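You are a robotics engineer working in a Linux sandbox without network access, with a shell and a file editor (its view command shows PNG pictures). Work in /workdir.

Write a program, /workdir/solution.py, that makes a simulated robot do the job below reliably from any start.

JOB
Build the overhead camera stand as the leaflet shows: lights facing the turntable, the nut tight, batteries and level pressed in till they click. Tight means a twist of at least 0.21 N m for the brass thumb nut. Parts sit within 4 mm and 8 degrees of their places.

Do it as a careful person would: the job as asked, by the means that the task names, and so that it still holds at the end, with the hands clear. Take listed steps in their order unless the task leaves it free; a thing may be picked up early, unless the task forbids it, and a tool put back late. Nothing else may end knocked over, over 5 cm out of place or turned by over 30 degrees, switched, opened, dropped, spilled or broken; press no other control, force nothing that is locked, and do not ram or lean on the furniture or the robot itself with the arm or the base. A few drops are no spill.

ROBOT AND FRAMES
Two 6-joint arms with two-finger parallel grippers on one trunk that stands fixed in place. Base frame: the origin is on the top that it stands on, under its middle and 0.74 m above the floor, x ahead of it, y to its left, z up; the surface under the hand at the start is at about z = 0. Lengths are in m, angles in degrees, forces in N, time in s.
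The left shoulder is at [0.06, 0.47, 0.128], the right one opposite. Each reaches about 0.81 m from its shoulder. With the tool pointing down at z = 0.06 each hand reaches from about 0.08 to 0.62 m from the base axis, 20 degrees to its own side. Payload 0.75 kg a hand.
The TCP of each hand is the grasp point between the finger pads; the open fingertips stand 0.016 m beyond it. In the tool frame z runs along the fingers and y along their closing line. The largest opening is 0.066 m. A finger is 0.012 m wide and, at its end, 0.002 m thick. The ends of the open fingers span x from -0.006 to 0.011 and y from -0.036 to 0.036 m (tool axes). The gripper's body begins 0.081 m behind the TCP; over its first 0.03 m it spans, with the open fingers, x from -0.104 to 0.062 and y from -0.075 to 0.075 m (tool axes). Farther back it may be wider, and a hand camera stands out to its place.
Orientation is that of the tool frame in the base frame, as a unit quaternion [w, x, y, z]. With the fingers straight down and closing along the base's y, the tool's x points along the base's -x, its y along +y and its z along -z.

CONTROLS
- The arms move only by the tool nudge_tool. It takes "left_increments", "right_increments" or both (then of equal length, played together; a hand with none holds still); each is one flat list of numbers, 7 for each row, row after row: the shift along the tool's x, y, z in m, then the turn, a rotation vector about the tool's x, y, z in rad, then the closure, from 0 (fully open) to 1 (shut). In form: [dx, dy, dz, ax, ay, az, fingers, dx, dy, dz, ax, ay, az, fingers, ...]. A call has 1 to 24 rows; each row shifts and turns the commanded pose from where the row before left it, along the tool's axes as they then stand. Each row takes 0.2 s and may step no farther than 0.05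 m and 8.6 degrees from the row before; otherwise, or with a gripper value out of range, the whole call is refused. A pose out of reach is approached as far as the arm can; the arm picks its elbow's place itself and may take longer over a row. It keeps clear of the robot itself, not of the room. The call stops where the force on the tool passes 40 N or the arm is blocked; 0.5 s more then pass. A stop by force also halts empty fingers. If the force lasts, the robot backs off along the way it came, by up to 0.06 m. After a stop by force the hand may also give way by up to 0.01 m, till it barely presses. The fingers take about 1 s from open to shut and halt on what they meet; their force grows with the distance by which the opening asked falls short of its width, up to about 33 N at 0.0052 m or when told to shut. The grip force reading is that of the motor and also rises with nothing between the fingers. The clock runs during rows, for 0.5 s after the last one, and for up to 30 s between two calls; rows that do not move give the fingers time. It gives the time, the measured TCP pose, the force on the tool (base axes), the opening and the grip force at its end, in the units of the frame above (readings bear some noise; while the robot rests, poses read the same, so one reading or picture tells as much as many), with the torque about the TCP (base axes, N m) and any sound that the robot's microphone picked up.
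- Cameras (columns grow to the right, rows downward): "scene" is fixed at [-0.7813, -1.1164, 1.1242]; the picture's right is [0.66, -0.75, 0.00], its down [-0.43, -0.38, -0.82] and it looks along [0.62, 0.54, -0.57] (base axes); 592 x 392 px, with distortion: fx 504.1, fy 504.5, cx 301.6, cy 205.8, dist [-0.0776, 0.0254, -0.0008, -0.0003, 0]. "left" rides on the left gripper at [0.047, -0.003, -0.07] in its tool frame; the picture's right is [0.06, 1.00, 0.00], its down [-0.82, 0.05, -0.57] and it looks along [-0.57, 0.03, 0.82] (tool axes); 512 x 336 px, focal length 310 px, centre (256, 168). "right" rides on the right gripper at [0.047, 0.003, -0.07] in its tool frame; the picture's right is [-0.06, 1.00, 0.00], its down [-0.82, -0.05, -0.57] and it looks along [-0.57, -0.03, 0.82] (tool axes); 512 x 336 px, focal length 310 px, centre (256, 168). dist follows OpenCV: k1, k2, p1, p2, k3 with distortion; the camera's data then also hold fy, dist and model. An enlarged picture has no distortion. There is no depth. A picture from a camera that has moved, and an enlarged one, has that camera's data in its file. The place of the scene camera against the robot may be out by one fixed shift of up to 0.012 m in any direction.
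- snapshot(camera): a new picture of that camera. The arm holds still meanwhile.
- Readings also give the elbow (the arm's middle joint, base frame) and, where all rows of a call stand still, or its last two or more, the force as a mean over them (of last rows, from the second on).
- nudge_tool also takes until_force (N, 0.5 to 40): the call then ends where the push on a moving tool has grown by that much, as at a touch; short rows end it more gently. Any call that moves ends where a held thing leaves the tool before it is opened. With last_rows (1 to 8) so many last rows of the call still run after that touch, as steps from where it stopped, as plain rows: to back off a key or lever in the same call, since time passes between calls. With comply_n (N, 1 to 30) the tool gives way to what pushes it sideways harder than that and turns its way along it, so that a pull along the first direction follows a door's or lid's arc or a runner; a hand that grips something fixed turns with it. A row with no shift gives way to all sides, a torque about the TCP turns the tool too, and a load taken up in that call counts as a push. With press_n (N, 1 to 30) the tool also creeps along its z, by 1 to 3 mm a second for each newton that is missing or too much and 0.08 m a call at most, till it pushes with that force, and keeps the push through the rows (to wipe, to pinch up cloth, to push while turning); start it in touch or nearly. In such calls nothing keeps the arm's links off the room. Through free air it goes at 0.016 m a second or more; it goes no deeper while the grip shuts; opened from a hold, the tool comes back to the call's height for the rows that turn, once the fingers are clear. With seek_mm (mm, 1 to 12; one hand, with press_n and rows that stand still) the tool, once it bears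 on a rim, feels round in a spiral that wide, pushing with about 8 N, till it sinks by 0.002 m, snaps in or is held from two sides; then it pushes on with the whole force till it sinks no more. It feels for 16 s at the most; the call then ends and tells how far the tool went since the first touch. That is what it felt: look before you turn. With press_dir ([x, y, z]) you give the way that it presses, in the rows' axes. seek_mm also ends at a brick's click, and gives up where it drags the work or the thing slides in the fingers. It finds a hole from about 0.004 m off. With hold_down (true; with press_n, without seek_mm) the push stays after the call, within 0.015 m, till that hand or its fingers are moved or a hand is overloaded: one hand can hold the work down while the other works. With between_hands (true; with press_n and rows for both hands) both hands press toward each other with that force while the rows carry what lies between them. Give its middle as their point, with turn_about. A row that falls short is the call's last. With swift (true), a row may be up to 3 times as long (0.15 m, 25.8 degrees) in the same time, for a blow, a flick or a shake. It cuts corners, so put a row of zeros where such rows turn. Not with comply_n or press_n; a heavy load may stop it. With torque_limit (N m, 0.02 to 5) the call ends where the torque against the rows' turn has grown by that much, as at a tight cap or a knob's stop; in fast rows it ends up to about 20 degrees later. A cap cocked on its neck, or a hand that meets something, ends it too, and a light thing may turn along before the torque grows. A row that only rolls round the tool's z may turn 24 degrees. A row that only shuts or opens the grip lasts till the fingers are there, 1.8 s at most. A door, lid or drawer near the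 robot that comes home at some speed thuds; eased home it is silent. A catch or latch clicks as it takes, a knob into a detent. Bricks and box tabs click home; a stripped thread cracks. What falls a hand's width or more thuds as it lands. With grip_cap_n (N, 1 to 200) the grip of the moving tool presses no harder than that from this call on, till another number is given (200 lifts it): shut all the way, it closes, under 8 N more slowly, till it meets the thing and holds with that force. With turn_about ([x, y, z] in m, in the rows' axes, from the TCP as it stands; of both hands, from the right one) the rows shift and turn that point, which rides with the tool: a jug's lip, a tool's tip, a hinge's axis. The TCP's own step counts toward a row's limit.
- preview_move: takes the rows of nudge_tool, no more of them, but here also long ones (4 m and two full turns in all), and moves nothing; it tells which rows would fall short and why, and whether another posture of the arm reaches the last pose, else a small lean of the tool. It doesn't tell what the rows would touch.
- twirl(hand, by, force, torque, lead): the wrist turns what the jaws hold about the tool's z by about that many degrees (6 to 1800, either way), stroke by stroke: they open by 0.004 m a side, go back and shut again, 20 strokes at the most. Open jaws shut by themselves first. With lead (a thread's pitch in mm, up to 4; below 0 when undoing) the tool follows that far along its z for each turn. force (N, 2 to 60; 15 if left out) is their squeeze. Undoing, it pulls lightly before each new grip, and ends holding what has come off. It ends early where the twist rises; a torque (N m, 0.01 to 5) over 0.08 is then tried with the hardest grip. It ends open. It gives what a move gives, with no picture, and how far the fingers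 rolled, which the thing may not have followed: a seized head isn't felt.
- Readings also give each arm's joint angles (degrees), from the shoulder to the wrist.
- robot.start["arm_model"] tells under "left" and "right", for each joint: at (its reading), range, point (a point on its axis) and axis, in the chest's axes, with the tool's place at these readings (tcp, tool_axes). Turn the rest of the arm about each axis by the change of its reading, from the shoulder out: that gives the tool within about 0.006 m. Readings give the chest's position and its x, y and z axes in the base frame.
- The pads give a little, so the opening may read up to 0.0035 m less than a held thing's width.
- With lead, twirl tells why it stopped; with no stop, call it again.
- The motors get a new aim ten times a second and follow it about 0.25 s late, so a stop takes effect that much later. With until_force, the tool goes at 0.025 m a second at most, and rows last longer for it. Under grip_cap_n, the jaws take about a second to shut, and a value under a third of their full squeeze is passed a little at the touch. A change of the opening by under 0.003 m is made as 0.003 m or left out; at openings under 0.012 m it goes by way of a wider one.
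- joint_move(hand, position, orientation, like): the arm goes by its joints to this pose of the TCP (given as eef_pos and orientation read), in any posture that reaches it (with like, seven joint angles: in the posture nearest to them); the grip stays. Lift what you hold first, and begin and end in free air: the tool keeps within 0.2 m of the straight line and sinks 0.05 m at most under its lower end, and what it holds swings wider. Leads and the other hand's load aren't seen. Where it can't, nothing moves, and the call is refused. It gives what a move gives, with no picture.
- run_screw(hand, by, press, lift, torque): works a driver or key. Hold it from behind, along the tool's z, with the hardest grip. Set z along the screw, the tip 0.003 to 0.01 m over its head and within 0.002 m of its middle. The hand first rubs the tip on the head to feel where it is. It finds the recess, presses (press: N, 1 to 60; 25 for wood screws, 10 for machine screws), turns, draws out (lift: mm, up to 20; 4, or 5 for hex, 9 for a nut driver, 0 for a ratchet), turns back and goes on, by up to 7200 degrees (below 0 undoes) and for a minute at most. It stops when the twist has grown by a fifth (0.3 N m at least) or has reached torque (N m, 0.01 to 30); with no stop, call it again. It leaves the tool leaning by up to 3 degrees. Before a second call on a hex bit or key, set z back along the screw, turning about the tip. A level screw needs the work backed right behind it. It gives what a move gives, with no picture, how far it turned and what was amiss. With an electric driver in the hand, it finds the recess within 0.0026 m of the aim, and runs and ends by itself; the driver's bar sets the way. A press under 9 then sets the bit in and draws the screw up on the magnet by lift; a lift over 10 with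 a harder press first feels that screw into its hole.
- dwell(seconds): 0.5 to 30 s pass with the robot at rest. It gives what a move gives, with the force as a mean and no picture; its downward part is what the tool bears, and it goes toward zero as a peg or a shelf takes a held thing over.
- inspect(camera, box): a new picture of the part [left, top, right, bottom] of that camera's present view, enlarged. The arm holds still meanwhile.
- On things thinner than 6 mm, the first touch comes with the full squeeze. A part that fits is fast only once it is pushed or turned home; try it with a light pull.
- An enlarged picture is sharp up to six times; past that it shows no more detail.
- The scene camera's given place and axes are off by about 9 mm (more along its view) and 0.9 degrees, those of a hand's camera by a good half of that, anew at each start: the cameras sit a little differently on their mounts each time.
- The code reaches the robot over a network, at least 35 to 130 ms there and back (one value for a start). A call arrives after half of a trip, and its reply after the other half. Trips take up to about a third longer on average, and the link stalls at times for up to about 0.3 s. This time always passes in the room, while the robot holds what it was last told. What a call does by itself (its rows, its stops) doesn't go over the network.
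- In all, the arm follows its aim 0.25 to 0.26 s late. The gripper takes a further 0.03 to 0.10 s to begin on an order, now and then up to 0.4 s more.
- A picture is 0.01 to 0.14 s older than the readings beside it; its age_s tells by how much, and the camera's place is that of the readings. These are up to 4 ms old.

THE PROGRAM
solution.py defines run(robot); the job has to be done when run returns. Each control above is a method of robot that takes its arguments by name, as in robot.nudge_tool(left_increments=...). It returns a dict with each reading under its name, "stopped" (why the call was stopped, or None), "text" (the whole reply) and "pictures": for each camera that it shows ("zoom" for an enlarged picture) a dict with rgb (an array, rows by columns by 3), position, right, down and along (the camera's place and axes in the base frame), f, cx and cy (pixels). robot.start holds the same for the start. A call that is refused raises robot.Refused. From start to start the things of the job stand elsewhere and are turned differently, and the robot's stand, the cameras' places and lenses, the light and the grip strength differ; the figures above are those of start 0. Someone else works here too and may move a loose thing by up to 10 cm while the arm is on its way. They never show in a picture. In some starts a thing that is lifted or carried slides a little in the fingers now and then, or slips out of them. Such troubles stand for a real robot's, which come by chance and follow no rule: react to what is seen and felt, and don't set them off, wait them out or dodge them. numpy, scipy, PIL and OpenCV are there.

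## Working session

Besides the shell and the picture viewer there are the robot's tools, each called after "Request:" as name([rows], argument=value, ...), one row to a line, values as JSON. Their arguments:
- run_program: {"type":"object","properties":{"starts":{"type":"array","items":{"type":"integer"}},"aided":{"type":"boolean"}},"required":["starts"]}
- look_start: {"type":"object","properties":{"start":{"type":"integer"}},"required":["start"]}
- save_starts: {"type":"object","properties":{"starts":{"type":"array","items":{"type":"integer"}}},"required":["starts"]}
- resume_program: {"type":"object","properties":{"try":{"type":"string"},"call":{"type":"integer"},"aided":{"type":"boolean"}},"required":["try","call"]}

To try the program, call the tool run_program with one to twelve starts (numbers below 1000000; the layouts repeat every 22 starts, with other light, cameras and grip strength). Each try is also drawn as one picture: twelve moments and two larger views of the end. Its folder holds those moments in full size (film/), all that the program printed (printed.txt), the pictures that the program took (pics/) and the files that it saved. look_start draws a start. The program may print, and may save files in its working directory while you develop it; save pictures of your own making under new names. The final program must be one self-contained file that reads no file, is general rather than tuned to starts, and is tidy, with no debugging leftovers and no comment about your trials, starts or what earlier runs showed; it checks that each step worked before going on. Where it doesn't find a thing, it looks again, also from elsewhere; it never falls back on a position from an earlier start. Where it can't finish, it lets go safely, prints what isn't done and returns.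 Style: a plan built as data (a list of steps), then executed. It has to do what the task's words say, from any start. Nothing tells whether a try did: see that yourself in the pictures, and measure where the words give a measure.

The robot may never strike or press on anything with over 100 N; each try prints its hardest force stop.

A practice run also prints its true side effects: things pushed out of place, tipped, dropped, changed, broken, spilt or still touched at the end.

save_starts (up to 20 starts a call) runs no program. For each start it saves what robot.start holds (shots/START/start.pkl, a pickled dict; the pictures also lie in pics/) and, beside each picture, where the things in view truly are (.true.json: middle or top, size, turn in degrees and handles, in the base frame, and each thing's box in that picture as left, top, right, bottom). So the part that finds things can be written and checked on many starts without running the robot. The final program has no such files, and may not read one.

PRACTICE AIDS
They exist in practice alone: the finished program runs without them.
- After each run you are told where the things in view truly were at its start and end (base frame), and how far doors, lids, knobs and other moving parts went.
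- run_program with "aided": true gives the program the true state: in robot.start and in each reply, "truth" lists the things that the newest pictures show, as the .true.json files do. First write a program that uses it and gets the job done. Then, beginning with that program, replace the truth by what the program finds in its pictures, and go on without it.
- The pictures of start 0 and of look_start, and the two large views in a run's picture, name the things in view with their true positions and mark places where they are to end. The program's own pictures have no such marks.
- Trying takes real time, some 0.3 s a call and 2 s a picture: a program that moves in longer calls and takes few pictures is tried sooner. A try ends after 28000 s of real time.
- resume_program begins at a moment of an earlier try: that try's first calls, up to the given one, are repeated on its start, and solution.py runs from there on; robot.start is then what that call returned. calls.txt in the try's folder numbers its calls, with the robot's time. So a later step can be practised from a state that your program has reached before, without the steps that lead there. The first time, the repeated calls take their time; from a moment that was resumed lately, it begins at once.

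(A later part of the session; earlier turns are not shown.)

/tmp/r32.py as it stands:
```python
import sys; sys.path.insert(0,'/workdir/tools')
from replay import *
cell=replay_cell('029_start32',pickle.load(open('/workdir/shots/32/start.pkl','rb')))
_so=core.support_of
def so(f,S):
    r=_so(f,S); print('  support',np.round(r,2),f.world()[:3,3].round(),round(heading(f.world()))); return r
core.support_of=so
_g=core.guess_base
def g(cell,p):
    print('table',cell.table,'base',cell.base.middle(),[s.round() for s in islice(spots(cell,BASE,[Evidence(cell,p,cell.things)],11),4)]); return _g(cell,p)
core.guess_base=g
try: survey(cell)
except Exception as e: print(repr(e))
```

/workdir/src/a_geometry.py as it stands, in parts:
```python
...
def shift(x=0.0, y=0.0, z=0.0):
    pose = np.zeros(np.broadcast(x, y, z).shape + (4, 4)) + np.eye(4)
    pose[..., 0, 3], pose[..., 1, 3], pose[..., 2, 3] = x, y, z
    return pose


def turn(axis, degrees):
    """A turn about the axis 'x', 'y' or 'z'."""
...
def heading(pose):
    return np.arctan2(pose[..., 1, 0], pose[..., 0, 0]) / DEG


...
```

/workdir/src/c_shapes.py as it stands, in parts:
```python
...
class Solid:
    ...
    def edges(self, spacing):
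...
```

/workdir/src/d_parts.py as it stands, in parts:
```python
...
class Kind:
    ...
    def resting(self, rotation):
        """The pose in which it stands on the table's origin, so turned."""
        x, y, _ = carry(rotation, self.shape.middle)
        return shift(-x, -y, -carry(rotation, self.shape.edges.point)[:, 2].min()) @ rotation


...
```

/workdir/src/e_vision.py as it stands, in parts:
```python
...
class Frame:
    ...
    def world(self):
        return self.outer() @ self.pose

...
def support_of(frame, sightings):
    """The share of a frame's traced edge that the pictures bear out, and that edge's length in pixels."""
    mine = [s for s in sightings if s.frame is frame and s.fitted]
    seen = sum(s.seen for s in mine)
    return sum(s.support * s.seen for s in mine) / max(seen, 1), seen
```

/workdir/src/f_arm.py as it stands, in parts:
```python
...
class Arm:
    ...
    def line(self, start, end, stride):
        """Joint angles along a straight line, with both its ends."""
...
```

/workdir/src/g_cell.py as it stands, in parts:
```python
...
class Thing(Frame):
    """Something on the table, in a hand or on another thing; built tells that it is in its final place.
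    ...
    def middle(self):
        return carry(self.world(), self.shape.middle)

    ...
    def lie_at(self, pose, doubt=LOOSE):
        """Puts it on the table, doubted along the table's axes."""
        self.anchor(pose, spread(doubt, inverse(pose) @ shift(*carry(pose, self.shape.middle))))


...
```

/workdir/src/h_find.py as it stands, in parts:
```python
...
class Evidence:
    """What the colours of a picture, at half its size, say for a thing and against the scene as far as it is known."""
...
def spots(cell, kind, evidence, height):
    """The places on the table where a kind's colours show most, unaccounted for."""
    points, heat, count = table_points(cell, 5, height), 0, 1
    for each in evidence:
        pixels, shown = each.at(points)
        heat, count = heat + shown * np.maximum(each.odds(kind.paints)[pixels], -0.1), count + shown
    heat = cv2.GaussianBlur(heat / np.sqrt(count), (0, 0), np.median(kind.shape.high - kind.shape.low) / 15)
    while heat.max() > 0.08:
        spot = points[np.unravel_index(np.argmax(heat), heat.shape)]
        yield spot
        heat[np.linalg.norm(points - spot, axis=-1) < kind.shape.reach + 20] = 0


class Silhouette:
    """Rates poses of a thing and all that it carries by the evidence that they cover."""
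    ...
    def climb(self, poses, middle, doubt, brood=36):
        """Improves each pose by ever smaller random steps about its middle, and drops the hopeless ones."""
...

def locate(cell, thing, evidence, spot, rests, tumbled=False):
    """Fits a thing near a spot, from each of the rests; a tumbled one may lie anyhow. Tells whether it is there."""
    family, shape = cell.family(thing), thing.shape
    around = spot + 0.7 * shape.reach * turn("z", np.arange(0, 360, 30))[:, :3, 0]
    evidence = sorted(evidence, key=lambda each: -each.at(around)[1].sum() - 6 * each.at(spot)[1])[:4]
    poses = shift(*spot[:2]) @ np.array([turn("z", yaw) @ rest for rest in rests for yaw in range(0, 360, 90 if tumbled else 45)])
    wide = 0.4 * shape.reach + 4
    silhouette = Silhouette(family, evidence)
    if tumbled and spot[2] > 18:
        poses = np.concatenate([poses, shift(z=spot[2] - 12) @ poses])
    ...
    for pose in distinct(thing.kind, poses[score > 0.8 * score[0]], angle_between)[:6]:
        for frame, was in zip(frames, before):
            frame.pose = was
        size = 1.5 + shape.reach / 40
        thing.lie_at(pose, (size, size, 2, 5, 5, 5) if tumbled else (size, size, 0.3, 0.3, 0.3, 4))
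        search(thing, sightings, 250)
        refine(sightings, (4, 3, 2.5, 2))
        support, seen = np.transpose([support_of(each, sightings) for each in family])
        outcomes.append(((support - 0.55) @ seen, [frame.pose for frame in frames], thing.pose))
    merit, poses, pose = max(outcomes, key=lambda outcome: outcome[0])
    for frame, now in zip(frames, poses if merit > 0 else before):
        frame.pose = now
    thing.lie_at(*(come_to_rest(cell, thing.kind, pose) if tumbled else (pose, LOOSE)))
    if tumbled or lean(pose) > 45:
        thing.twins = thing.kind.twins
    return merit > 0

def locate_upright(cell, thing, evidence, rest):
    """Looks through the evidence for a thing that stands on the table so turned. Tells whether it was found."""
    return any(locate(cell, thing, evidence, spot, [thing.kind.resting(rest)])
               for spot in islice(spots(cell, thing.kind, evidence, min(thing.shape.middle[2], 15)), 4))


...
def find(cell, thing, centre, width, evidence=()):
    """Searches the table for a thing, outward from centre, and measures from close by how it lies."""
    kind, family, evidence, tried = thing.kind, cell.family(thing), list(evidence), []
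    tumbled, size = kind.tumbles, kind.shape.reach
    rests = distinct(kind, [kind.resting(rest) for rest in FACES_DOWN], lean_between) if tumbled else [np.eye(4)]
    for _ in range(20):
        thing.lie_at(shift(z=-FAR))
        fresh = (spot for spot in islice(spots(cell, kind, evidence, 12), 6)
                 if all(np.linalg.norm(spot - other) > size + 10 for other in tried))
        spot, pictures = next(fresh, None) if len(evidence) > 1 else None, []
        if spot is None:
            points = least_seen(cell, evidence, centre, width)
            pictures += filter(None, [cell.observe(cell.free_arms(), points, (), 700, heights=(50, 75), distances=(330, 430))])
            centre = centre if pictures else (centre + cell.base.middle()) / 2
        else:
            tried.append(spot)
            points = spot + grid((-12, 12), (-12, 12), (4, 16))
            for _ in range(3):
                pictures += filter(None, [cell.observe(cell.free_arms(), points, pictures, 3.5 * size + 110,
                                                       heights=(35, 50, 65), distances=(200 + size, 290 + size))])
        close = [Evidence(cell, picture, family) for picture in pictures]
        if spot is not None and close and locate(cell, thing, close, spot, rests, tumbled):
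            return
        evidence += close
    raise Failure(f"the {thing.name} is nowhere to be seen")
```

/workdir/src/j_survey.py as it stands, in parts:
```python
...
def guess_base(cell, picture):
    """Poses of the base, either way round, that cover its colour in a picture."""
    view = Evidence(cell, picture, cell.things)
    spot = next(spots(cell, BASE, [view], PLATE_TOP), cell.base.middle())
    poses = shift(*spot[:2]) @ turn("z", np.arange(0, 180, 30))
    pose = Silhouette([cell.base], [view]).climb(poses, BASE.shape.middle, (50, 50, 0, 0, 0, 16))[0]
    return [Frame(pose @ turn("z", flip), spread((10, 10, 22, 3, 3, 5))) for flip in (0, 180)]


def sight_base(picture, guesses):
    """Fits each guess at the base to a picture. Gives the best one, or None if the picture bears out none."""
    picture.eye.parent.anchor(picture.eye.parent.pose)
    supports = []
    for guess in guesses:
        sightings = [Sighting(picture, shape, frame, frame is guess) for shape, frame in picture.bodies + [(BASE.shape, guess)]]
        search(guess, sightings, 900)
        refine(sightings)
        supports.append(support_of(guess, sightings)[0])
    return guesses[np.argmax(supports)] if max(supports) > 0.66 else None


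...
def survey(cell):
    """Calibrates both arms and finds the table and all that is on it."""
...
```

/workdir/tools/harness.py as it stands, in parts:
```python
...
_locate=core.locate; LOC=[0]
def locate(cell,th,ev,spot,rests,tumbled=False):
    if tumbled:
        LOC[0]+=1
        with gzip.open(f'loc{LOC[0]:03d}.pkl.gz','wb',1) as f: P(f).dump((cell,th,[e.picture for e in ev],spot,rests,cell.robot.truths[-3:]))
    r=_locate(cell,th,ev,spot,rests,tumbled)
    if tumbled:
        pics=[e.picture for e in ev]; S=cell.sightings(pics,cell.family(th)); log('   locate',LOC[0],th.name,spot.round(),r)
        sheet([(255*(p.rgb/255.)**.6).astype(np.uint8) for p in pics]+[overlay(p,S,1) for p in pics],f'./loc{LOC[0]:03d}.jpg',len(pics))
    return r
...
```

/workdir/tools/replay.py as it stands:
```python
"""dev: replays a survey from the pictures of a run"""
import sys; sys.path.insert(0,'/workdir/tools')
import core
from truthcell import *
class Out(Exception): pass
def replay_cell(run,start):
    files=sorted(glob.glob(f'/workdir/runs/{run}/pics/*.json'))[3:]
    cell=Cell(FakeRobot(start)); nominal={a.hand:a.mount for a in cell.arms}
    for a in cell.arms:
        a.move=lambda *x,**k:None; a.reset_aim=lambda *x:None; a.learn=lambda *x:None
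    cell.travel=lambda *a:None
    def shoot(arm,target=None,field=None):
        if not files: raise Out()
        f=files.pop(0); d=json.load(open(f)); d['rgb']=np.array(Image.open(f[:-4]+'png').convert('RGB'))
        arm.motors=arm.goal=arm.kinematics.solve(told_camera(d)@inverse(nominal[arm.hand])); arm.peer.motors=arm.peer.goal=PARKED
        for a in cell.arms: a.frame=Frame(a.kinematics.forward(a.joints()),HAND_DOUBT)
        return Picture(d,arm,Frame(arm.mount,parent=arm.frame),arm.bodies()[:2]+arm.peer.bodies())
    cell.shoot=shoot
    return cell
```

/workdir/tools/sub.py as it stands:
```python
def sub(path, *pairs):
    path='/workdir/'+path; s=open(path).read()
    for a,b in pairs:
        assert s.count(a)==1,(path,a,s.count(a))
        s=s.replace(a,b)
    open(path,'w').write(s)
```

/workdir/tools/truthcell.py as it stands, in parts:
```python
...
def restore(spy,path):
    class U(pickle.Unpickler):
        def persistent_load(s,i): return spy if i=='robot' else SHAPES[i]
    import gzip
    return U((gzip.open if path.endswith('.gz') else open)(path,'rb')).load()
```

```bash
cd /workdir; cat src/i_route.py src/k_skills.py
```

```text
# ---------------------------------------------------------------- choosing hands, grips and ways to pass a thing on

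RELAY_COST, HANDOVER_COST = 4.0, 5.0
LOWEST_POINTS = np.vstack([solid.high for solid in HAND.solids] + [solid.low for solid in HAND.solids])
AIR_PLACES = shift(x=[250, 200, 300], z=[260, 340, 340])
AIR_TURNS = np.array([np.eye(4), *turn("x", [-90, -45, 45, 90]), *turn("y", [-90, -45, 45, 90])])
Move = namedtuple("Move", "arm grip width to pose")


def opening(width):
    return np.minimum(width + 13, WIDEST)


def reach_cost(arm, hands, lift):
    """How awkward each hand pose is, with its way in along the fingers and its way up."""
    cost = np.full(hands.shape[:-2], np.inf)
    fine = (hands[..., 2, 2] < 0.15) & ((hands[..., 2, :3] @ LOWEST_POINTS.T).min(-1) + hands[..., 2, 3] > 8)
    hands = hands[fine]
    joints = arm.kinematics.solve(np.array([hands, hands @ shift(z=-STAND_OFF), shift(z=lift) @ hands]))
    leeway = np.where(np.ptp(joints, axis=0).max(-1) < 60, arm.leeway(joints).min(0), 0)
    stretch = np.maximum(np.linalg.norm(hands[:, :2, 3] - arm.kinematics.shoulder[:2], axis=1) - 500, 0)
    awkward = ((180 - lean(hands)) / 45) ** 2 + (joints[0, :, 3] / 70) ** 2 + (stretch / 130) ** 2
    cost[fine] = np.where(leeway > 3, awkward + 12 / np.maximum(leeway, 1), np.inf)
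    return cost


class Stations:
    """Poses of a thing, with the cost of holding it there for each pose, arm, twin and grip."""

    def __init__(self, route, poses, lift):
        self.route, self.poses, self.lift, self.checked = route, poses, lift, set()
        self.cost = np.array([[reach_cost(arm, self.hands(index), lift) for arm in route.cell.arms]
                              for index in range(len(poses))], np.float32).reshape(-1, 2, *route.holds.shape[:2])

    def hands(self, index):
        return self.poses[index] @ self.route.holds

    def check(self, index, with_other_arm=False):
        """Adds what is in the way at one station to its costs. Tells whether that was new."""
        if index in self.checked:
            return False
        self.checked.add(index)
        cell, thing = self.route.cell, self.route.thing
        for arm, cost in zip(cell.arms, self.cost[index]):
            obstacles = cell.obstacles(arm, [thing], alone=not with_other_arm)
            itself = [(thing.shape, self.poses[index])]
            for up, back, width, there in ((0, 0, 0, itself), (0, STAND_OFF / 2, 0, itself), (0, STAND_OFF, WIDEST, []),
                                           (self.lift / 2, 0, 0, []), (self.lift, 0, 0, [])):
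                fine = np.nonzero(np.isfinite(cost))
                hands = shift(z=up) @ self.hands(index)[fine] @ shift(z=-back)
                gaps = opening(np.maximum(thing.kind.widths[fine[1]], width))
                room = cell.room(arm, arm.kinematics.solve(hands), gaps, obstacles + there, enough=12)
                cost[fine] += np.where(room > 1, 0.6 * (1 - room / 12) ** 2, np.inf)
            cost += cell.aversion(self.hands(index))
        return True


class Route:
    """The cheapest chain of grips that takes a thing to a pose, if need be by the table or from hand to hand."""

    def __init__(self, cell, thing, goal, lift, keep_grip):
        self.cell, self.thing = cell, thing
        self.grips, self.holder, self.keep_grip = thing.kind.grips.copy(), cell.holder(thing), keep_grip
        if keep_grip:
            distance, angle = gap_between(thing.twins[:, None] @ self.grips, inverse(thing.pose))
            twin, self.present = np.unravel_index(np.argmin(distance + angle), distance.shape)
            thing.turn_over(thing.twins[twin])
            self.grips[self.present] = inverse(thing.pose)
        self.holds = thing.twins[:, None] @ self.grips
        self.seat = Stations(self, goal[None], lift)
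        self.seat.check(0)
        self.table = self.air = self.clash = None

    def first_costs(self):
        """The cost of starting with each arm, twin and grip."""
        cost = np.full(self.seat.cost.shape[1:], np.inf)
        if self.keep_grip:
            cost[self.cell.arms.index(self.holder), 0, self.present] = 0
            return cost
        start = Stations(self, self.thing.world()[None], 0 if self.holder else self.cell.lift_for(self.thing))
        if self.holder:
            start.cost[0, self.cell.arms.index(self.holder)] = np.inf
        start.check(0, with_other_arm=bool(self.holder))
        return start.cost[0] + self.thing.kind.grip_costs

    def table_poses(self):
        """Ways to set the thing down on free spots, spread over the part of the table that the arms share best."""
        cell, kind, (x0, x1, y0, y1) = self.cell, self.thing.kind, self.cell.table
        spots = grid(np.arange(x0 + 60, x1 - 60, 30), np.arange(max(y0 + 60, -480), min(y1 - 60, 480), 30))
        turns = np.array([turn("z", yaw) @ rest for rest in kind.rests for yaw in range(0, 360, 45)]).reshape(-1, 4, 4)
        poses = shift(*spots.T)[:, None] @ turns
        obstacles = cell.obstacles(cell.arms[0], [self.thing], alone=True)[1:] + [cell.feet[cell.arms[0]]]
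        room = room_between([(kind.cloud, poses.reshape(-1, 4, 4))], obstacles, np.full(poses.size // 16, 35.0))
        room = room.reshape(poses.shape[:2])
        farthest = np.max([np.linalg.norm(spots - arm.kinematics.shoulder[:2], axis=1) for arm in cell.arms], 0)
        chosen = []
        for index in np.argsort(farthest - 4 * room.max(1, initial=0)):
            if np.any(room[index] > 14) and np.all(np.linalg.norm(spots[chosen] - spots[index], axis=1) > 70):
                chosen.append(index)
        return poses[chosen[:14]][room[chosen[:14]] > 14]

    def add_relays(self):
        self.table = Stations(self, self.table_poses(), LIFT)
        self.table.cost[lean(self.table.poses) > 45] += 1
        poses = AIR_PLACES[:, None, None] @ turn("z", np.arange(0, 360, 45))[:, None] @ AIR_TURNS
        self.air = Stations(self, poses.reshape(-1, 4, 4) @ shift(*-self.thing.shape.middle), 0)
        distance = np.linalg.norm(carry(self.grips, PAD)[:, None, None] - carry(self.holds, PAD), axis=-1)
        apart = np.einsum("gi,thi->gth", self.grips[:, :3, 2], self.holds[..., :3, 2]) < 0.4
        crossed = np.abs(np.einsum("gi,thi->gth", self.grips[:, :3, 1], self.holds[..., :3, 1])) < 0.3
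        self.clash = np.where(apart & (crossed | (distance > 20)), 0, np.inf).astype(np.float32)
        self.cleared = set()

    def check_clash(self, grip):
        """Rules out the second hand's grips that would meet the first hand. Tells whether that was new."""
        if grip in self.cleared:
            return False
        self.cleared.add(grip)
        fine, widths = np.nonzero(np.isfinite(self.clash[grip])), self.thing.kind.widths
        second = [(cloud, self.holds[fine]) for cloud in HAND_CLOUDS] + [
            (cloud, self.holds[fine] @ shift(y=side * opening(widths[fine[1]]) / 2))
            for side in FINGERS for cloud in FINGER_CLOUDS[side]]
        first = [(HAND, self.grips[grip])] + [
            (FINGERS[side], self.grips[grip] @ shift(y=side * widths[grip] / 2)) for side in FINGERS]
        room = room_between(second, first, np.full(len(fine[0]), 16.0))
        self.clash[grip][fine] = np.where(room > 7, 1 - room / 16, np.inf)
        return True

    def taking(self, stations, rest):
        return stations.cost + (rest + self.thing.kind.grip_costs).astype(np.float32)[:, None]

    def onward(self, rest):
        """Given the cost still to come for each arm and grip: that of going by each table and air station first."""
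        by_table = self.table.cost.min(2) + self.taking(self.table, rest).min((1, 2, 3), keepdims=True)[:, 0] + RELAY_COST
        by_air = self.air.cost[:, :, 0] + HANDOVER_COST
        for giver in (0, 1):
            taking = self.taking(self.air, rest)[:, 1 - giver].reshape(len(by_air), -1)
            best = np.argsort(taking, 1)[:, :60]
            both = self.clash.reshape(len(self.grips), -1)[:, best] + np.take_along_axis(taking, best, 1)
            by_air[:, giver] += both.min(2).T
        return {"table": (self.table, by_table), "air": (self.air, by_air)}

    def chain(self, first):
        """The cheapest moves by the costs known so far, each as (arm, twin, grip, to, stations, index)."""
        levels = [{"seat": (self.seat, self.seat.cost.min(2))}]
        rests = [self.seat.cost[0].min(1)]
        for _ in range(2 if self.table else 0):
            levels.append({**levels[0], **self.onward(rests[-1])})
            rests.append(np.concatenate([cost for _, cost in levels[-1].values()]).min(0))
        total, moves = first + rests.pop()[:, None], []
        if np.isinf(total).all():
            raise Trouble(f"no way to take the {self.thing.name} to its place")
        while True:
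            (arm, twin, grip), ways = np.unravel_index(np.argmin(total), total.shape), levels.pop()
            to = min(ways, key=lambda name: ways[name][1][:, arm, grip].min(initial=np.inf))
            stations, index = ways[to][0], np.argmin(ways[to][1][:, arm, grip])
            moves.append((arm, twin, grip, to, stations, index))
            if to == "seat":
                return moves
            total = self.taking(stations, rests.pop())[index]
            if to == "air":
                total[arm], total[1 - arm] = np.inf, total[1 - arm] + self.clash[grip]

    def best(self):
        """The next move: which arm holds the thing how, and where it takes it."""
        first, direct = self.first_costs(), self.seat.cost[0].min(1)[:, None]
        if not (first + direct).min() < first.min() + direct.min() + RELAY_COST:
            self.add_relays()
        moves = self.chain(first)
        while any([stations.check(index) | (to == "air" and self.check_clash(grip))
                   for _, _, grip, to, stations, index in moves]):
            moves = self.chain(first)
        (arm, twin, grip, to, stations, index), thing = moves[0], self.thing
        pose = stations.poses[index] @ thing.twins[0 if to == "air" else np.argmin(stations.cost[index, arm, :, grip])]
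        return Move(self.cell.arms[arm], self.holds[twin, grip], thing.kind.widths[grip], to, pose)
# ---------------------------------------------------------------- taking, passing on and setting down


class Missing(Trouble):
    """A thing isn't where it was thought to be."""

    def __init__(self, thing):
        super().__init__(f"the {thing.name} is not where it was")
        self.thing = thing


def belied(thing, sightings, least):
    support, seen = support_of(thing, sightings)
    return support < least and seen > 60


def confirm(cell, pictures, things, point):
    """Fits the things, with what they stand on and what is near the point; they have to be there."""
    wanted = {frame for thing in things + cell.near(point, 60) for frame in thing.lineage() if isinstance(frame, Thing)}
    sightings = cell.see(pictures, wanted, [each for thing in things for each in thing.lineage()[::-1]
                                            if each in wanted and not each.built])
    poor = [each for thing in things if belied(thing, sightings, 0.65) for each in thing.lineage()[::-1] if each in wanted]
    if poor:
        sightings = cell.see(pictures, wanted, poor)
    for thing in things:
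        if belied(thing, sightings, 0.48):
            raise Missing(thing)
    for thing in wanted:
        if not thing.built:
            thing.expected = thing.pose


def examine(cell, thing):
    """Fits a thing to fresh pictures from two sides; it has to be there."""
    points, pictures = carry(thing.world(), thing.shape.patches[0][::5]), []
    for _ in range(2):
        pictures += filter(None, [cell.observe(cell.free_arms(), points, pictures, 2.6 * thing.shape.reach + 90)])
    confirm(cell, pictures + [cell.shoot(arm) for arm in cell.arms if arm.held is thing], [thing], thing.middle())


def close_view(cell, arm, thing):
    return cell.shoot(arm, thing.middle(), 2.6 * thing.shape.reach + 60)


def close_in(arm, start, end):
    """Brings the open fingers round a thing, in another run if they stop too far off. Gives what they miss by."""
    for tries_left in (2, 1, 0):
        arm.run_in(start, end)
        miss = step_of(inverse(end) @ arm.frame.pose)
        if np.all(np.abs(miss[:3]) < [1.8, 1.5, 2.2]) or not tries_left:
            return miss
        arm.learn(0.7)
        arm.glide(start)


def take(cell, move, thing):
    """Grips a thing and lifts it, or takes it over from the other hand."""
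    arm, grip, giver = move.arm, move.grip, cell.holder(thing)

    def short(distance):
        return thing.world() @ grip @ shift(z=-distance)

    cell.shunned.append(short(0))
    if arm.gap < WIDEST - 3:
        arm.set_jaws(WIDEST)
    cell.travel(arm, arm.kinematics.solve(short(STAND_OFF)))
    confirm(cell, [close_view(cell, arm, thing)], [thing], thing.middle())
    arm.set_jaws(opening(move.width))
    points = carry(inverse(grip), thing.shape.edges.point)
    entry = min(21 - points[np.abs(points[:, 0] - PAD[0]) < 22, 2].min(), 35)
    arm.settle(short(entry + 15), short(entry), PAD, 1.2)
    confirm(cell, [cell.shoot(arm)], [thing], thing.middle())
    miss, lift = close_in(arm, short(entry + 15), short(0)), cell.lift_for(thing)
    if not giver and np.ptp(carry(thing.world(), thing.shape.corners)[:, 2]) < 8:
        arm.glide(shift(z=-3.5) @ arm.goal_pose(), 2)
    arm.set_jaws(0)
    if not max(move.width - 4.5, 0.5) < arm.gap < move.width + 2:
        let_go(arm, opening(move.width))
        if not giver:
            cell.lose(thing)
        raise Trouble(f"the fingers didn't close on the {thing.name}")
    grip = grip @ motion(miss * [1, 0, 1, 0, 1, 0])
    arm.held, arm.held_gap, thing.built = thing, arm.gap, False
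    thing.anchor(inverse(grip), spread(IN_HAND, grip @ shift(*PAD)), arm.frame)
    if giver:
        let_go(giver, giver.gap + 14)
    else:
        arm.glide(shift(z=lift) @ arm.goal_pose(), 6)


def let_go(arm, gap):
    """Opens the fingers and draws them back."""
    arm.held = None
    arm.relax()
    arm.set_jaws(gap)
    arm.glide(arm.goal_pose() @ shift(z=-STAND_OFF))


def set_down(cell, arm, pose):
    """Stands the held thing on the table."""
    thing = arm.held

    def over(height):
        return shift(z=height) @ pose @ inverse(thing.pose)

    cell.travel(arm, arm.kinematics.solve(over(40)))
    confirm(cell, [cell.shoot(arm)], [thing], thing.middle())
    arm.settle(over(30), over(10), PAD, 1.5)
    arm.run_in(over(30), over(-2.5))
    thing.lie_at(shift(*(thing.middle() - carry(pose, thing.shape.middle))[:2]) @ pose)
    let_go(arm, arm.gap + 14)
    confirm(cell, [close_view(cell, arm, thing)], [thing], thing.middle())


def bring(cell, thing, goal, lift):
    """Gets a thing into a hand that can put it at goal. Gives that arm."""
    for _ in range(5):
        if not cell.holder(thing):
            take(cell, Route(cell, thing, goal, lift, False).best(), thing)
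        move = Route(cell, thing, goal, lift, True).best()
        if move.to == "seat":
            thing.turn_over(inverse(move.pose) @ goal)
            return move.arm
        if move.to == "table":
            set_down(cell, move.arm, move.pose)
        else:
            cell.travel(move.arm, move.arm.kinematics.solve(move.pose @ inverse(thing.pose)))
            take(cell, Route(cell, thing, goal, lift, False).best(), thing)
    raise Trouble(f"no grip that takes the {thing.name} to its place")


# ---------------------------------------------------------------- putting a part into its seat


class Fitting:
    """One hand lowers its part into a seat while the other hand's camera watches.

    The seat's mouth lies that much higher; a catch or thread begins at the height catch.
    """

    def __init__(self, cell, arm, seat, mouth, catch):
        self.cell, self.arm, self.thing, self.seat, self.mouth, self.catch = cell, arm, arm.held, seat, mouth, catch
        self.watching, self.inside = False, max(mouth - 6, catch - 3)

    def over(self, height):
        """The hand's pose with the part that high over its seat."""
        return shift(z=height) @ self.seat.world() @ inverse(self.thing.pose)

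    def offset(self):
        return step_of(inverse(self.seat.world()) @ self.thing.world())

    def mating_points(self):
        """Points on the part's lower end and on the rim that it goes into."""
        radius = np.linalg.norm(self.thing.shape.corners[:, :2], axis=1).max() + 8
        own = self.thing.shape.edges.point
        own = own[(own[:, 2] < 25 + max(self.mouth - self.offset()[2], 0)) & (np.linalg.norm(own[:, :2], axis=1) < 60)]
        rim = carry(inverse(self.seat.pose), self.seat.parent.shape.edges.point)
        rim = rim[(np.linalg.norm(rim[:, :2], axis=1) < radius) & (rim[:, 2] > self.mouth - 15)]
        return np.vstack([carry(frame.world(), points[np.linspace(0, len(points) - 1, 24).astype(int)])
                          for frame, points in ((self.thing, own), (self.seat, rim))])

    def look(self):
        """Measures the part against its seat from three sides."""
        cell, observer, points = self.cell, self.arm.peer, self.mating_points()
        field = 1.5 * self.thing.shape.reach + 140
        pictures = [cell.shoot(observer, points.mean(0), field)] if self.watching else []
        hands = [self.over(0), self.over(0) @ shift(z=-STAND_OFF), self.over(self.mouth + 30)] if self.arm.held else []
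        course = list(map(self.arm.joints_for, hands))
        for _ in range(2 - len(pictures)):
            pictures += filter(None, [cell.observe([observer], points, pictures, field, course=course)])
        self.watching = bool(pictures)
        confirm(cell, pictures + [cell.shoot(self.arm)], [self.thing, self.seat.parent], points.mean(0))

    def line_up(self):
        """Rehearses the way down, ending just over the mouth, until it leads to the mouth's middle."""
        start, tip = self.mouth + 22, self.thing.pose[:3, 3]
        self.arm.settle(self.over(start), self.over(self.mouth + 8), tip, 1.5)
        for _ in range(3):
            before = self.offset()
            self.look()
            sure = np.linalg.norm((self.offset() - before)[:3]) < 3
            self.arm.settle(self.over(start), self.over(self.mouth + (4 if sure else 6)), tip, 0.6, 5)
            if sure:
                return

    def wiggle(self, height):
        """Circles a little with a light push, so that the part finds its way in."""
        around = turn("z", np.arange(0, 721, 45))[:, :3, 0] * (3.5 * np.sin(np.linspace(0, np.pi, 17)) ** 0.7)[:, None]
        self.arm.move(self.arm.joints_for(shift(*around.T) @ self.over(height)))

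    def enter(self):
        """Gets the part's lower end into the mouth."""
        inside, clicks = self.inside, self.arm.clicks
        self.cell.travel(self.arm, self.arm.kinematics.solve(self.over(self.mouth + 30)))
        for _ in range(5):
            self.line_up()
            self.arm.run_in(self.over(self.mouth + 22), self.over(inside))
            if self.offset()[2] > self.mouth - 3:
                self.wiggle(inside)
            self.look()
            offset = self.offset()
            if self.arm.clicks > clicks or offset[2] < self.mouth - min(2.5, self.mouth / 4) and np.linalg.norm(offset[:2]) < 2:
                return
            self.arm.glide(shift(z=self.mouth + 22 - inside) @ self.arm.goal_pose())
        raise Trouble(f"the {self.thing.name} doesn't go in")

    def lower(self):
        """Goes on down to the seat or the catch, unless the part sticks before."""
        height, catch = self.inside, self.catch
        while height > catch - 2:
            height = max(height - 8, catch - 2)
            self.arm.glide(self.over(height), 4)
            if self.offset()[2] > max(height, catch) + 3.5:
                self.wiggle(height)
            if self.offset()[2] > max(height, catch) + 6:
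                return

    def release(self):
        """Lets go and looks where the part has come to lie."""
        high, low = max(self.offset()[2], self.catch), max(min(self.offset()[2], self.catch), 0)
        doubt = spread((0.8, 0.8, 1.5 + (high - low) / 2, 3, 3, 2))
        self.thing.anchor(self.seat.pose @ shift(z=(high + low) / 2), doubt, self.seat.parent)
        let_go(self.arm, self.arm.gap + 12)
        self.look()


def push_home(cell, thing, height):
    """Presses on the middle of a thing's top with shut fingers; it stands that high over its place."""
    top = [(0, 0, thing.shape.high[2])]
    holds = turn("z", np.arange(0, 360, 30))[:, None] @ np.array([grip for grip, _, _ in grips("y", 0, top, 0, (0, 15, 30), 7)])
    hands, choices = (thing.world() @ holds).reshape(-1, 4, 4), []
    for arm in cell.arms:
        room = cell.room(arm, arm.kinematics.solve(hands), 0, cell.obstacles(arm, [thing], alone=True), enough=10)
        costs = reach_cost(arm, hands, LIFT) + cell.aversion(hands) + np.where(room > 3, -room / 10, np.inf)
        choices += zip(costs, [arm] * len(hands), hands)
    cost, arm, hand = min(choices, key=lambda choice: choice[0])
    if np.isinf(cost):
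        raise Trouble(f"no hand can press the {thing.name}")
    hold = inverse(thing.world()) @ hand
    cell.shunned.append(hand)

    def over(height):
        return shift(z=height) @ thing.world() @ hold

    cell.travel(arm, arm.kinematics.solve(over(LIFT)))
    confirm(cell, [close_view(cell, arm, thing)], [thing], thing.middle())
    arm.set_jaws(0)
    arm.settle(over(22), over(4), TIP, 1.0)
    arm.run_in(over(22), over(-3))
    arm.press(TIP)
    sunk = np.clip((carry(over(0), TIP) - carry(arm.frame.pose, TIP))[2] + 1.5, 0, height)
    thing.anchor(thing.pose @ shift(z=-sunk), spread((0.8, 0.8, 1 + height / 3, 1.5, 1.5, 2)), thing.parent)
    arm.glide(shift(z=LIFT) @ arm.goal_pose())
    examine(cell, thing)
```

```bash
cd /workdir; cat src/l_nut.py src/m_mend.py src/p_plan.py src/q_run.py
```

```text
# ---------------------------------------------------------------- running the nut down

STROKE_STEP = 5
TIGHT, SURE_TWIST, AMPLE_TWIST = 0.21, 0.27, 0.32  # N m


def best_stroke(cell, axis, nut):
    """The arm, and its hand's poses about the nut's axis, for the best clockwise stroke from flat to flat."""
    strokes = []
    for arm in cell.arms:
        obstacles = cell.obstacles(arm, [nut], alone=True)
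        for grip, _, _ in grips("y", NUT_FLATS, [(0, 0, 10.5)], tilts=range(0, 41, 8)):
            hands = turn("z", np.arange(0, -720, -STROKE_STEP)) @ grip
            joints = arm.kinematics.solve(axis @ hands)
            fine = arm.leeway(joints) > 6
            if fine.any():
                fine[fine] = cell.room(arm, joints[fine], opening(NUT_FLATS), obstacles, enough=6) > 3
            fine[:-1] &= np.abs(np.diff(joints, axis=0)).max(1) < 3 * STROKE_STEP
            for first in range(0, len(hands) // 2, 30 // STROKE_STEP):
                angle = (np.argmin(np.r_[fine[first:], False]) - 1) * STROKE_STEP // 30 * 30
                if angle > 0:
                    stroke = slice(first, first + angle // STROKE_STEP + 1)
                    cost = 200 / angle + (180 - lean(grip)) / 30 + np.mean(12 / arm.leeway(joints[stroke]))
                    strokes.append((cost + cell.aversion(axis @ hands[first]), arm, hands[stroke]))
    if not strokes:
        raise Trouble("no hand can turn the nut")
    return min(strokes, key=lambda stroke: stroke[0])[1:]


def torque_about(arm, axis):
    return (arm.torque + np.cross((arm.frame.pose - axis)[:3, 3] / 1000, arm.force))[2]


def dry_stroke(arm, axis, length):
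    """Makes the stroke in free air. Gives angles, and the torques that the joints' friction shows at them."""
    grip, angles, readings = inverse(axis) @ arm.goal_pose(), np.arange(15, length + 1, 15), []
    for angle in angles:
        arm.move(arm.joints_for(axis @ turn("z", [7.5 - angle, -angle]) @ grip))
        readings.append(torque_about(arm, axis))
    return angles, np.convolve(np.pad(readings, 1, "edge"), np.ones(3) / 3, "valid")


def stroke(arm, axis, length, earlier):
    """Turns the gripped nut until the stroke ends, the twist is ample or the fingers slip.

    The twist is what the hand reads beyond its readings in the earlier strokes. Gives the angle and the highest twist.
    """
    arm.goal = 0.3 * arm.goal + 0.7 * arm.joints()
    arm.set_jaws(0)
    grip, gap, centre = inverse(axis) @ arm.goal_pose(), arm.gap, carry(inverse(arm.frame.pose), axis[:3, 3])
    if not NUT_FLATS - 3 < gap < NUT_FLATS + 2:
        return 0, 0.0
    angle, twist, peak, readings = 0, 0.0, 0.0, []
    while angle < length and peak < AMPLE_TWIST and (peak < TIGHT or twist > peak - 0.1):
        step = min(3 if twist > 0.08 else 12 if angle else 6, length - angle)
        angle += step
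        arm.lean_on(PAD, -5 * UP)
        stopped = arm.follow(arm.joints_for(axis @ turn("z", [step / 2 - angle, -angle]) @ grip))
        readings.append((angle, torque_about(arm, axis)))
        twist = readings[-1][1] - np.median([np.interp(angle, *each) for each in earlier])
        peak = max(peak, twist)
        aside = np.linalg.norm((carry(arm.frame.pose, centre) - axis[:3, 3])[:2])
        if stopped or abs(arm.gap - gap) > 1.2 or aside > 4:
            break
    if angle == length and peak < TIGHT:
        earlier.append(np.transpose(readings))
    return angle, peak


def tighten(cell, nut, seat):
    """Runs the nut down to its seat on the column, stroke by stroke.

    It is tight once it has stopped a stroke, and a fresh grip then meets the full twist straight away.
    """
    def axis():
        return nut.outer() @ shift(z=nut.pose[2, 3]) @ turn("z", heading(nut.pose))

    arm, hands = best_stroke(cell, axis(), nut)
    angle = length = (len(hands) - 1) * STROKE_STEP
    back, watchers = shift(z=-20), [arm]
    cell.shunned.append(axis() @ hands[0])
    cell.travel(arm, arm.kinematics.solve(axis() @ hands[0] @ shift(z=-STAND_OFF)))
    arm.set_jaws(opening(NUT_FLATS))
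    confirm(cell, [close_view(cell, arm, nut)], [nut], nut.middle())
    arm.settle(axis() @ hands[0] @ back @ back, axis() @ hands[0] @ back, PAD, 1.2)
    course = arm.joints_for(np.concatenate([axis() @ hands[::6], axis() @ hands[::6] @ back @ back]))
    if cell.observe([arm.peer], carry(nut.world(), nut.shape.corners), course=course):
        watchers.append(arm.peer)
    else:
        cell.travel_alone(arm.peer, PARKED)
    earlier, unseen, stalls, twist = [dry_stroke(arm, axis(), length)], 0, 0, 0.0
    for _ in range(4000 // length + 4):
        arm.move(arm.joints_for(axis() @ hands[round(angle / STROKE_STEP)::-3] @ back))
        close_in(arm, axis() @ hands[0] @ back, axis() @ hands[0])
        met_before, (angle, twist) = twist > TIGHT, stroke(arm, axis(), length, earlier)
        arm.strain = np.zeros(6)
        arm.move([arm.goal])
        arm.set_jaws(opening(NUT_FLATS))
        arm.glide(arm.goal_pose() @ back)
        unseen += angle
        if unseen > 230 or angle < length or twist > TIGHT:
            nut.anchor(nut.pose @ turn("z", -(angle % 30)), spread((0.4, 0.4, 1.5, 1, 1, 8)), nut.parent)
            confirm(cell, [close_view(cell, each, nut) for each in watchers], [nut], nut.middle())
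            unseen, stalls, down = 0, stalls + (angle < length), (nut.pose - seat)[2, 3] < 2
            if down and met_before and angle <= 45 and twist > (SURE_TWIST if stalls < 4 else TIGHT):
                arm.glide(arm.goal_pose() @ back)
                return
            if stalls > 6:
                break
    raise Trouble("the nut doesn't come tight")
# ---------------------------------------------------------------- mending what went wrong

SLID_IN_HAND = (7, 0.5, 7, 1.5, 18, 1.5)


def withdraw(cell, arm):
    """Takes a hand out of a tight place, upward or along its fingers, whichever leaves more room."""
    arm.strain = np.zeros(6)
    if not arm.held and arm.closure == 1:
        arm.set_jaws(arm.gap + 12)
    obstacles, share = cell.obstacles(arm), np.linspace(0, 1, 7)
    ways = [shift(z=up * share) @ arm.goal_pose() @ shift(z=-back * share) for up, back in ((55, 0), (0, 50), (35, 35))]
    rooms = [cell.room(arm, arm.joints_for(way), arm.gap, obstacles, arm.held) for way in ways]
    if rooms[0][0] < 15:
        worth = [room.sum() - 200 * (arm.leeway(arm.joints_for(way[-1])) < -2) for room, way in zip(rooms, ways)]
        arm.glide(ways[np.argmax(worth)][-1])


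def lay_aside(cell, arm):
    """Lets go of the held thing, turned as it is, just over the nearest free place on the table."""
    thing, hand, (x0, x1, y0, y1) = arm.held, arm.frame.pose, cell.table
    points = np.vstack([carry(hand, np.vstack([LOWEST_POINTS, TIP])), carry(thing.world(), thing.kind.cloud.points)])
    places = grid(np.arange(x0 + 80, x1 - 80, 25), np.arange(y0 + 80, y1 - 80, 25), [6 - points[:, 2].min()])
    moves = places - [*thing.middle()[:2], 0]
    hands = shift(*moves[np.argsort(np.linalg.norm(moves, axis=1))].T) @ hand
    hands = hands[np.isfinite(reach_cost(arm, shift(z=10) @ hands, LIFT))]
    hands = hands[cell.room(arm, arm.kinematics.solve(hands), arm.gap + 14, cell.obstacles(arm)[1:], thing, 25) > 24]
    if len(hands):
        cell.travel(arm, arm.kinematics.solve(shift(z=LIFT) @ hands[0]))
        arm.glide(hands[0])
    cell.lose(thing)
    let_go(arm, arm.gap + 14)


def check_grip(cell, arm):
    """Finds out whether a hand still holds its thing."""
    arm.send([arm.aim] * 3)
    arm.held_gap = arm.gap
    if arm.gap < 1:
        cell.lose(arm.held)
        arm.held = None


def retrace(cell, thing):
    """Looks again for a thing that seemed to be missing, and first for what it stands on."""
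    arm = cell.holder(thing)
    if arm:
        pad = inverse(thing.pose) @ shift(*PAD)
        thing.anchor(thing.pose, spread(SLID_IN_HAND, pad), arm.frame)
        try:
            examine(cell, thing)
            thing.anchor(thing.pose, spread(IN_HAND, inverse(thing.pose) @ shift(*PAD)), arm.frame)
        except Missing:
            lay_aside(cell, arm)
        return
    try:
        for each in thing.lineage()[::-1]:
            examine(cell, each)
    except Missing as missing:
        cell.lose(missing.thing)


def mend(cell, trouble):
    """Frees the hands after a trouble and finds out where everything is."""
    for arm in cell.arms:
        if arm.held:
            check_grip(cell, arm)
    for arm in cell.arms:
        withdraw(cell, arm)
    if isinstance(trouble, Missing) and trouble.thing not in cell.lost:
        retrace(cell, trouble.thing)
    for thing, place in list(cell.lost.items()):
        find(cell, thing, place, 110)
        del cell.lost[thing]
# ---------------------------------------------------------------- the plan

# A part goes to its seat on an earlier part. It meets the seat's mouth, and then a catch or thread, that much higher.
# A light sits loosely on its post, and tips back under a battery's weight.
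Step = namedtuple("Step", "title kind on seat mouth finish catch tips", defaults=[None, 0, None])
TIPS_BACK = shift(z=-18) @ turn("x", 5.5) @ shift(z=18)
PLAN = [
    Step("turntable", TURNTABLE, "base", shift(*PIN, 11), 8),
    Step("white card", WHITE_CARD, "base", shift(-72, 52.5, 11) @ turn("z", 35), 14),
    Step("black card", BLACK_CARD, "base", shift(72, 52.5, 11) @ turn("z", -35), 14),
    Step("left post", POST, "base", shift(-125, -27.5, 11), 25),
    Step("right post", POST, "base", shift(125, -27.5, 11), 25),
    Step("left light", LIGHT, "left post", shift(z=64) @ turn("z", -90), 16),
    Step("right light", LIGHT, "right post", shift(z=64) @ turn("z", 90), 16),
    Step("left diffuser", DIFFUSER, "left light", shift(0, 15.9, 5.2), 45),
    Step("right diffuser", DIFFUSER, "right light", shift(0, 15.9, 5.2), 45),
    Step("left battery", BATTERY, "left light", shift(0, -23.5, 12), 24, "click", 8, TIPS_BACK),
    Step("right battery", BATTERY, "right light", shift(0, -23.5, 12), 24, "click", 8, TIPS_BACK),
    Step("column", COLUMN, "base", shift(0, 77.5, 11), 50),
    Step("arm", BRACKET, "column", shift(z=161.5) @ turn("z", 180), 26),
    Step("nut", NUT, "column", shift(z=173.5), 13.5, "tighten", 6.5),
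    Step("camera", CAMERA, "arm", shift(0, 105, -10), 22),
    Step("level", LEVEL, "arm", shift(0, 50, 12), 5, "click", 3),
]
# ---------------------------------------------------------------- carrying the plan out

MOST_TROUBLES, MOST_PUSHES = 12, 3


class Job:
    def __init__(self, robot):
        self.cell, self.parts = Cell(robot), {}
        self.clicks_before, self.pushes = Counter(), Counter()

    def undone(self):
        return [step for step in PLAN if step.title not in self.parts or not self.parts[step.title].built]

    def seat_of(self, step):
        return Frame(step.seat, None, self.cell.base if step.on == "base" else self.parts[step.on])

    def part_for(self, step):
        """Of two like parts, a step takes the one on the side of its seat."""
        if step.title not in self.parts:
            side = (self.seat_of(step).world() - self.cell.base.world() @ shift(*PIN))[1, 3]
            spare = [thing for thing in self.cell.things if thing.kind is step.kind and thing not in self.parts.values()]
            self.parts[step.title] = max(spare, key=lambda thing: side * thing.middle()[1])
        return self.parts[step.title]

    def height_in_seat(self, step):
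        """How high a step's part stands over its place; infinite if it isn't in line with it, or still held."""
        thing, seat = self.part_for(step), self.seat_of(step).world()
        twin = thing.twins[np.argmin(angle_between(thing.world() @ thing.twins, seat))]
        offset = step_of(inverse(seat) @ thing.world() @ twin)
        turned = np.linalg.norm(offset[3:5] if len(thing.twins) >= 12 else offset[3:])
        if self.cell.holder(thing) or np.linalg.norm(offset[:2]) > 3 or turned > 9 or offset[2] < -9:
            return np.inf
        thing.turn_over(twin)
        return max(offset[2], 0)

    def clicks(self):
        return sum(arm.clicks for arm in self.cell.arms)

    def put_in(self, step):
        cell, seat = self.cell, self.seat_of(step)
        arm = bring(cell, self.part_for(step), seat.world(), step.mouth + 30)
        fitting = Fitting(cell, arm, seat, step.mouth, step.catch)
        cell.shunned.append(fitting.over(0))
        self.clicks_before[step.title], self.pushes[step.title] = self.clicks(), 0
        fitting.enter()
        fitting.lower()
        if step.tips is not None:
            seat.parent.pose = seat.parent.expected @ step.tips
        fitting.release()

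    def click_in(self, step):
        """Pushes a part till it is heard to click, or till it is all the way down and stays so without a sound."""
        while True:
            height, pushes = self.height_in_seat(step), self.pushes[step.title]
            if height < 2.5 if self.clicks() > self.clicks_before[step.title] else height < 0.6 and pushes >= 2:
                return
            if pushes == MOST_PUSHES or height > step.mouth:
                raise Trouble(f"the {step.title} doesn't click in")
            self.pushes[step.title] += 1
            push_home(self.cell, self.part_for(step), height)

    def carry_out(self, step):
        """Does what is left to do of a step, and checks that its part then sits in its place."""
        thing, on = self.part_for(step), self.seat_of(step).parent
        if self.height_in_seat(step) > step.catch + 2 or self.pushes[step.title] == MOST_PUSHES:
            self.put_in(step)
        height = self.height_in_seat(step)
        if height > (max(step.mouth - 6, step.catch + 1.5) if step.finish == "click" else step.catch + 2):
            raise Trouble(f"the {step.title} didn't stay in its seat")
        pose = inverse(on.world()) @ thing.world()
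        thing.anchor(shift(z=max((step.seat - pose)[2, 3], 0)) @ pose, spread(SEATED), on)
        if step.finish == "tighten":
            tighten(self.cell, thing, step.seat)
        if step.finish == "click":
            self.click_in(step)
        if self.height_in_seat(step) > 2.5:
            raise Trouble(f"the {step.title} isn't down in its seat")
        thing.built, thing.doubt = True, spread(SEATED)
        thing.expected = step.seat @ turn("z", heading(inverse(step.seat) @ thing.pose) * (len(thing.twins) >= 12))

    def inspect(self):
        """Looks the finished stand over."""
        for step in PLAN:
            if step.kind in (TURNTABLE, WHITE_CARD, BLACK_CARD, DIFFUSER, BATTERY, CAMERA, LEVEL):
                examine(self.cell, self.parts[step.title])

    def work(self):
        """Goes through the plan, mending what goes wrong on the way."""
        trouble, troubles = None, Counter()
        while max(troubles.values(), default=0) <= MOST_TROUBLES:
            try:
                if trouble:
                    mend(self.cell, trouble)
                trouble = None
                while self.undone():
                    self.carry_out(self.undone()[0])
                    self.cell.shunned = []
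                return self.inspect()
            except (Trouble, self.cell.robot.Refused) as caught:
                print("Trouble:", caught)
                trouble = caught
                troubles[len(self.undone())] += 1
        raise Failure(f"too many troubles, the last: {trouble}")

    def stand_clear(self):
        """Puts down what the hands still hold and parks them."""
        for arm in self.cell.arms:
            try:
                withdraw(self.cell, arm)
                if arm.held:
                    lay_aside(self.cell, arm)
                self.cell.travel(arm, PARKED)
            except (Trouble, self.cell.robot.Refused) as trouble:
                print("Trouble:", trouble)


def run(robot):
    job = Job(robot)
    try:
        survey(job.cell)
        job.work()
    except (Failure, Trouble, robot.Refused) as failure:
        print("Giving up:", failure)
    job.stand_clear()
    left = [step.title for step in job.undone()]
    print("Not done: " + ", ".join(left) if left else "The camera stand is built.")
```

```bash
cd /workdir; export OMP_NUM_THREADS=1
python3 - <<'E'
import sys; sys.path.insert(0,'/workdir/tools')
from sub import sub
sub('src/h_find.py',
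('''def locate(cell, thing, evidence, spot, rests, tumbled=False):
    """Fits a thing near a spot, from each of the rests; a tumbled one may lie anyhow. Tells whether it is there."""''',
'''def locate(cell, thing, evidence, spot, rests, need, tumbled=False):
    """Fits a thing near a spot, from each of the rests; a tumbled one may lie anyhow.

    Tells whether it is there: the pictures have to bear out the share need of its edges.
    """'''),
("(support - 0.55) @ seen","(support - need) @ seen"),
('''    return any(locate(cell, thing, evidence, spot, [thing.kind.resting(rest)])
               for spot in islice(spots(cell, thing.kind, evidence, min(thing.shape.middle[2], 15)), 4))''',
'''    likely = list(islice(spots(cell, thing.kind, evidence, min(thing.shape.middle[2], 15)), 4))
    return any(locate(cell, thing, evidence, spot, [thing.kind.resting(rest)], need)
               for need in (0.78, 0.64) for spot in likely)'''),
("locate(cell, thing, close, spot, rests, tumbled)","locate(cell, thing, close, spot, rests, 0.55 if tumbled else 0.64, tumbled)"),
("np.median(kind.shape.high - kind.shape.low) / 15)","np.median(kind.shape.high - kind.shape.low) / 15,\n                            borderType=cv2.BORDER_CONSTANT)"))
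sub('src/j_survey.py',
('''    view = Evidence(cell, picture, cell.things)
    spot = next(spots(cell, BASE, [view], PLATE_TOP), cell.base.middle())
    poses = shift(*spot[:2]) @ turn("z", np.arange(0, 180, 30))
    pose = Silhouette([cell.base], [view]).climb(poses, BASE.shape.middle, (50, 50, 0, 0, 0, 16))[0]''',
'''    silhouette = Silhouette([cell.base], [Evidence(cell, picture, cell.things)])
    poses = shift(*cell.base.middle()[:2]) @ turn("z", np.arange(0, 180, 30))
    pose = silhouette.climb(poses, BASE.shape.middle, (50, 50, 0, 0, 0, 16))[0]'''),
('''        supports.append(support_of(guess, sightings)[0])
''','''        support, seen = support_of(guess, sightings)
        supports.append(support * (seen > 500))
'''))
sub('tools/harness.py',("def locate(cell,th,ev,spot,rests,tumbled=False):","def locate(cell,th,ev,spot,rests,need,tumbled=False):"),("_locate(cell,th,ev,spot,rests,tumbled)","_locate(cell,th,ev,spot,rests,need,tumbled)"))
E
python3 /tmp/r32.py 2>&1 | head -5
cat > /tmp/lf.py <<'E'
import sys; sys.path.insert(0,'/workdir/tools')
import core
from truthcell import *
for path in sys.argv[1:]:
  cell,pictures=restore(None,path); base=cell.base
  ev=[Evidence(cell,p) for p in pictures]; line=[]
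  thing=Thing(LEAFLET,np.eye(4)); cell.things.append(thing)
  for h in (15,70,130):
    r=[]
    for spot in islice(spots(cell,LEAFLET,ev,h),2):
        ok=locate(cell,thing,ev,spot,[LEAFLET.resting(np.eye(4))],0.64); r.append('%s%s'%('+' if ok else '-',spot[:2].astype(int).tolist()))
        if ok: P=thing.world(); r.append('=>%s %d'%(thing.middle()[:2].round(),heading(P))); break
        thing.lie_at(shift(z=-FAR))
    thing.lie_at(shift(z=-FAR)); line.append('h%d '%h+' '.join(r))
  print(path.split('/')[1],'base',base.middle()[:2].round(),round(heading(base.pose)),' | '.join(line),flush=True)
E
python3 /tmp/lf.py runs/{028_start1,029_start23,029_start24,029_start28,027_start5}/stock.pkl.gz & python3 /tmp/lf.py runs/{029_start9,029_start26,028_start7,029_start25,028_start8}/stock.pkl.gz; wait
```

```text
table (np.float64(-75.0), np.float64(735.0), np.float64(-715.0), np.float64(715.0)) base [355. -20.  32.] [array([300., 130., 291.]), array([260., 130.,  11.]), array([ 190., -675.,   11.])]
  support [  0.54 833.31] [352. -23.  -3.] 83
  support [  0.94 794.25] [352. -27.  -5.] -97
  support [0. 0.] [331. -40.  -0.] -97
  support [0. 0.] [331. -40.  -0.] -97
029_start9 base [302. -21.] -83 h15 -[585, -145] -[175, -305] | h70 -[560, -160] -[175, -300] | h130 -[530, -175] -[180, -290]
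028_start1 base [ 249. -115.] -158 h15 -[600, -185] -[395, -385] | h70 -[570, -195] -[370, -400] | h130 -[535, -215]
029_start26 base [312. 181.] -89 h15 +[615, 245] =>[627. 171.] -89 | h70 +[580, 240] =>[627. 172.] -89 | h130 -[550, 240] -[185, -50]
029_start23 base [ 250. -116.] -158 h15 -[605, -195] -[395, -390] | h70 +[575, -205] =>[ 624. -114.] -92 | h130 -[540, -220]
028_start7 base [339.  46.] -77 h15 +[590, 120] =>[606.   5.] -88 | h70 +[560, 135] =>[605.   5.] -88 | h130 +[530, 150] =>[605.   5.] -88
029_start24 base [269. -13.] -91 h15 +[540, -125] =>[532. -67.] -86 | h70 -[520, -150] -[465, 130] | h130 +[495, -170] =>[532. -66.] -86
029_start25 base [268. -54.] 19 h15 +[620, -120] =>[627. -64.] -89 | h70 +[575, -120] =>[627. -64.] -89 | h130 +[530, -110] =>[628. -73.] -90
029_start28 base [307. -17.] -90 h15 -[595, -130] +[600, 155] =>[611. -18.] -90 | h70 -[565, -145] +[560, 140] =>[621. -17.] -89 | h130 -[530, -155] +[515, 130] =>[611. -17.] -90
028_start8 base [300.  84.] -90 h15 +[605, 180] =>[620.  90.] -89 | h70 +[575, 185] =>[620.  90.] -89 | h130 +[535, 190] =>[620.  90.] -89
027_start5 base [334.  35.] 86 h15 -[560, 105] -[215, -245] | h70 +[530, 125] =>[574.  52.] -92 | h130 -[505, 145] +[450, -135] =>[575.  51.] -92
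```

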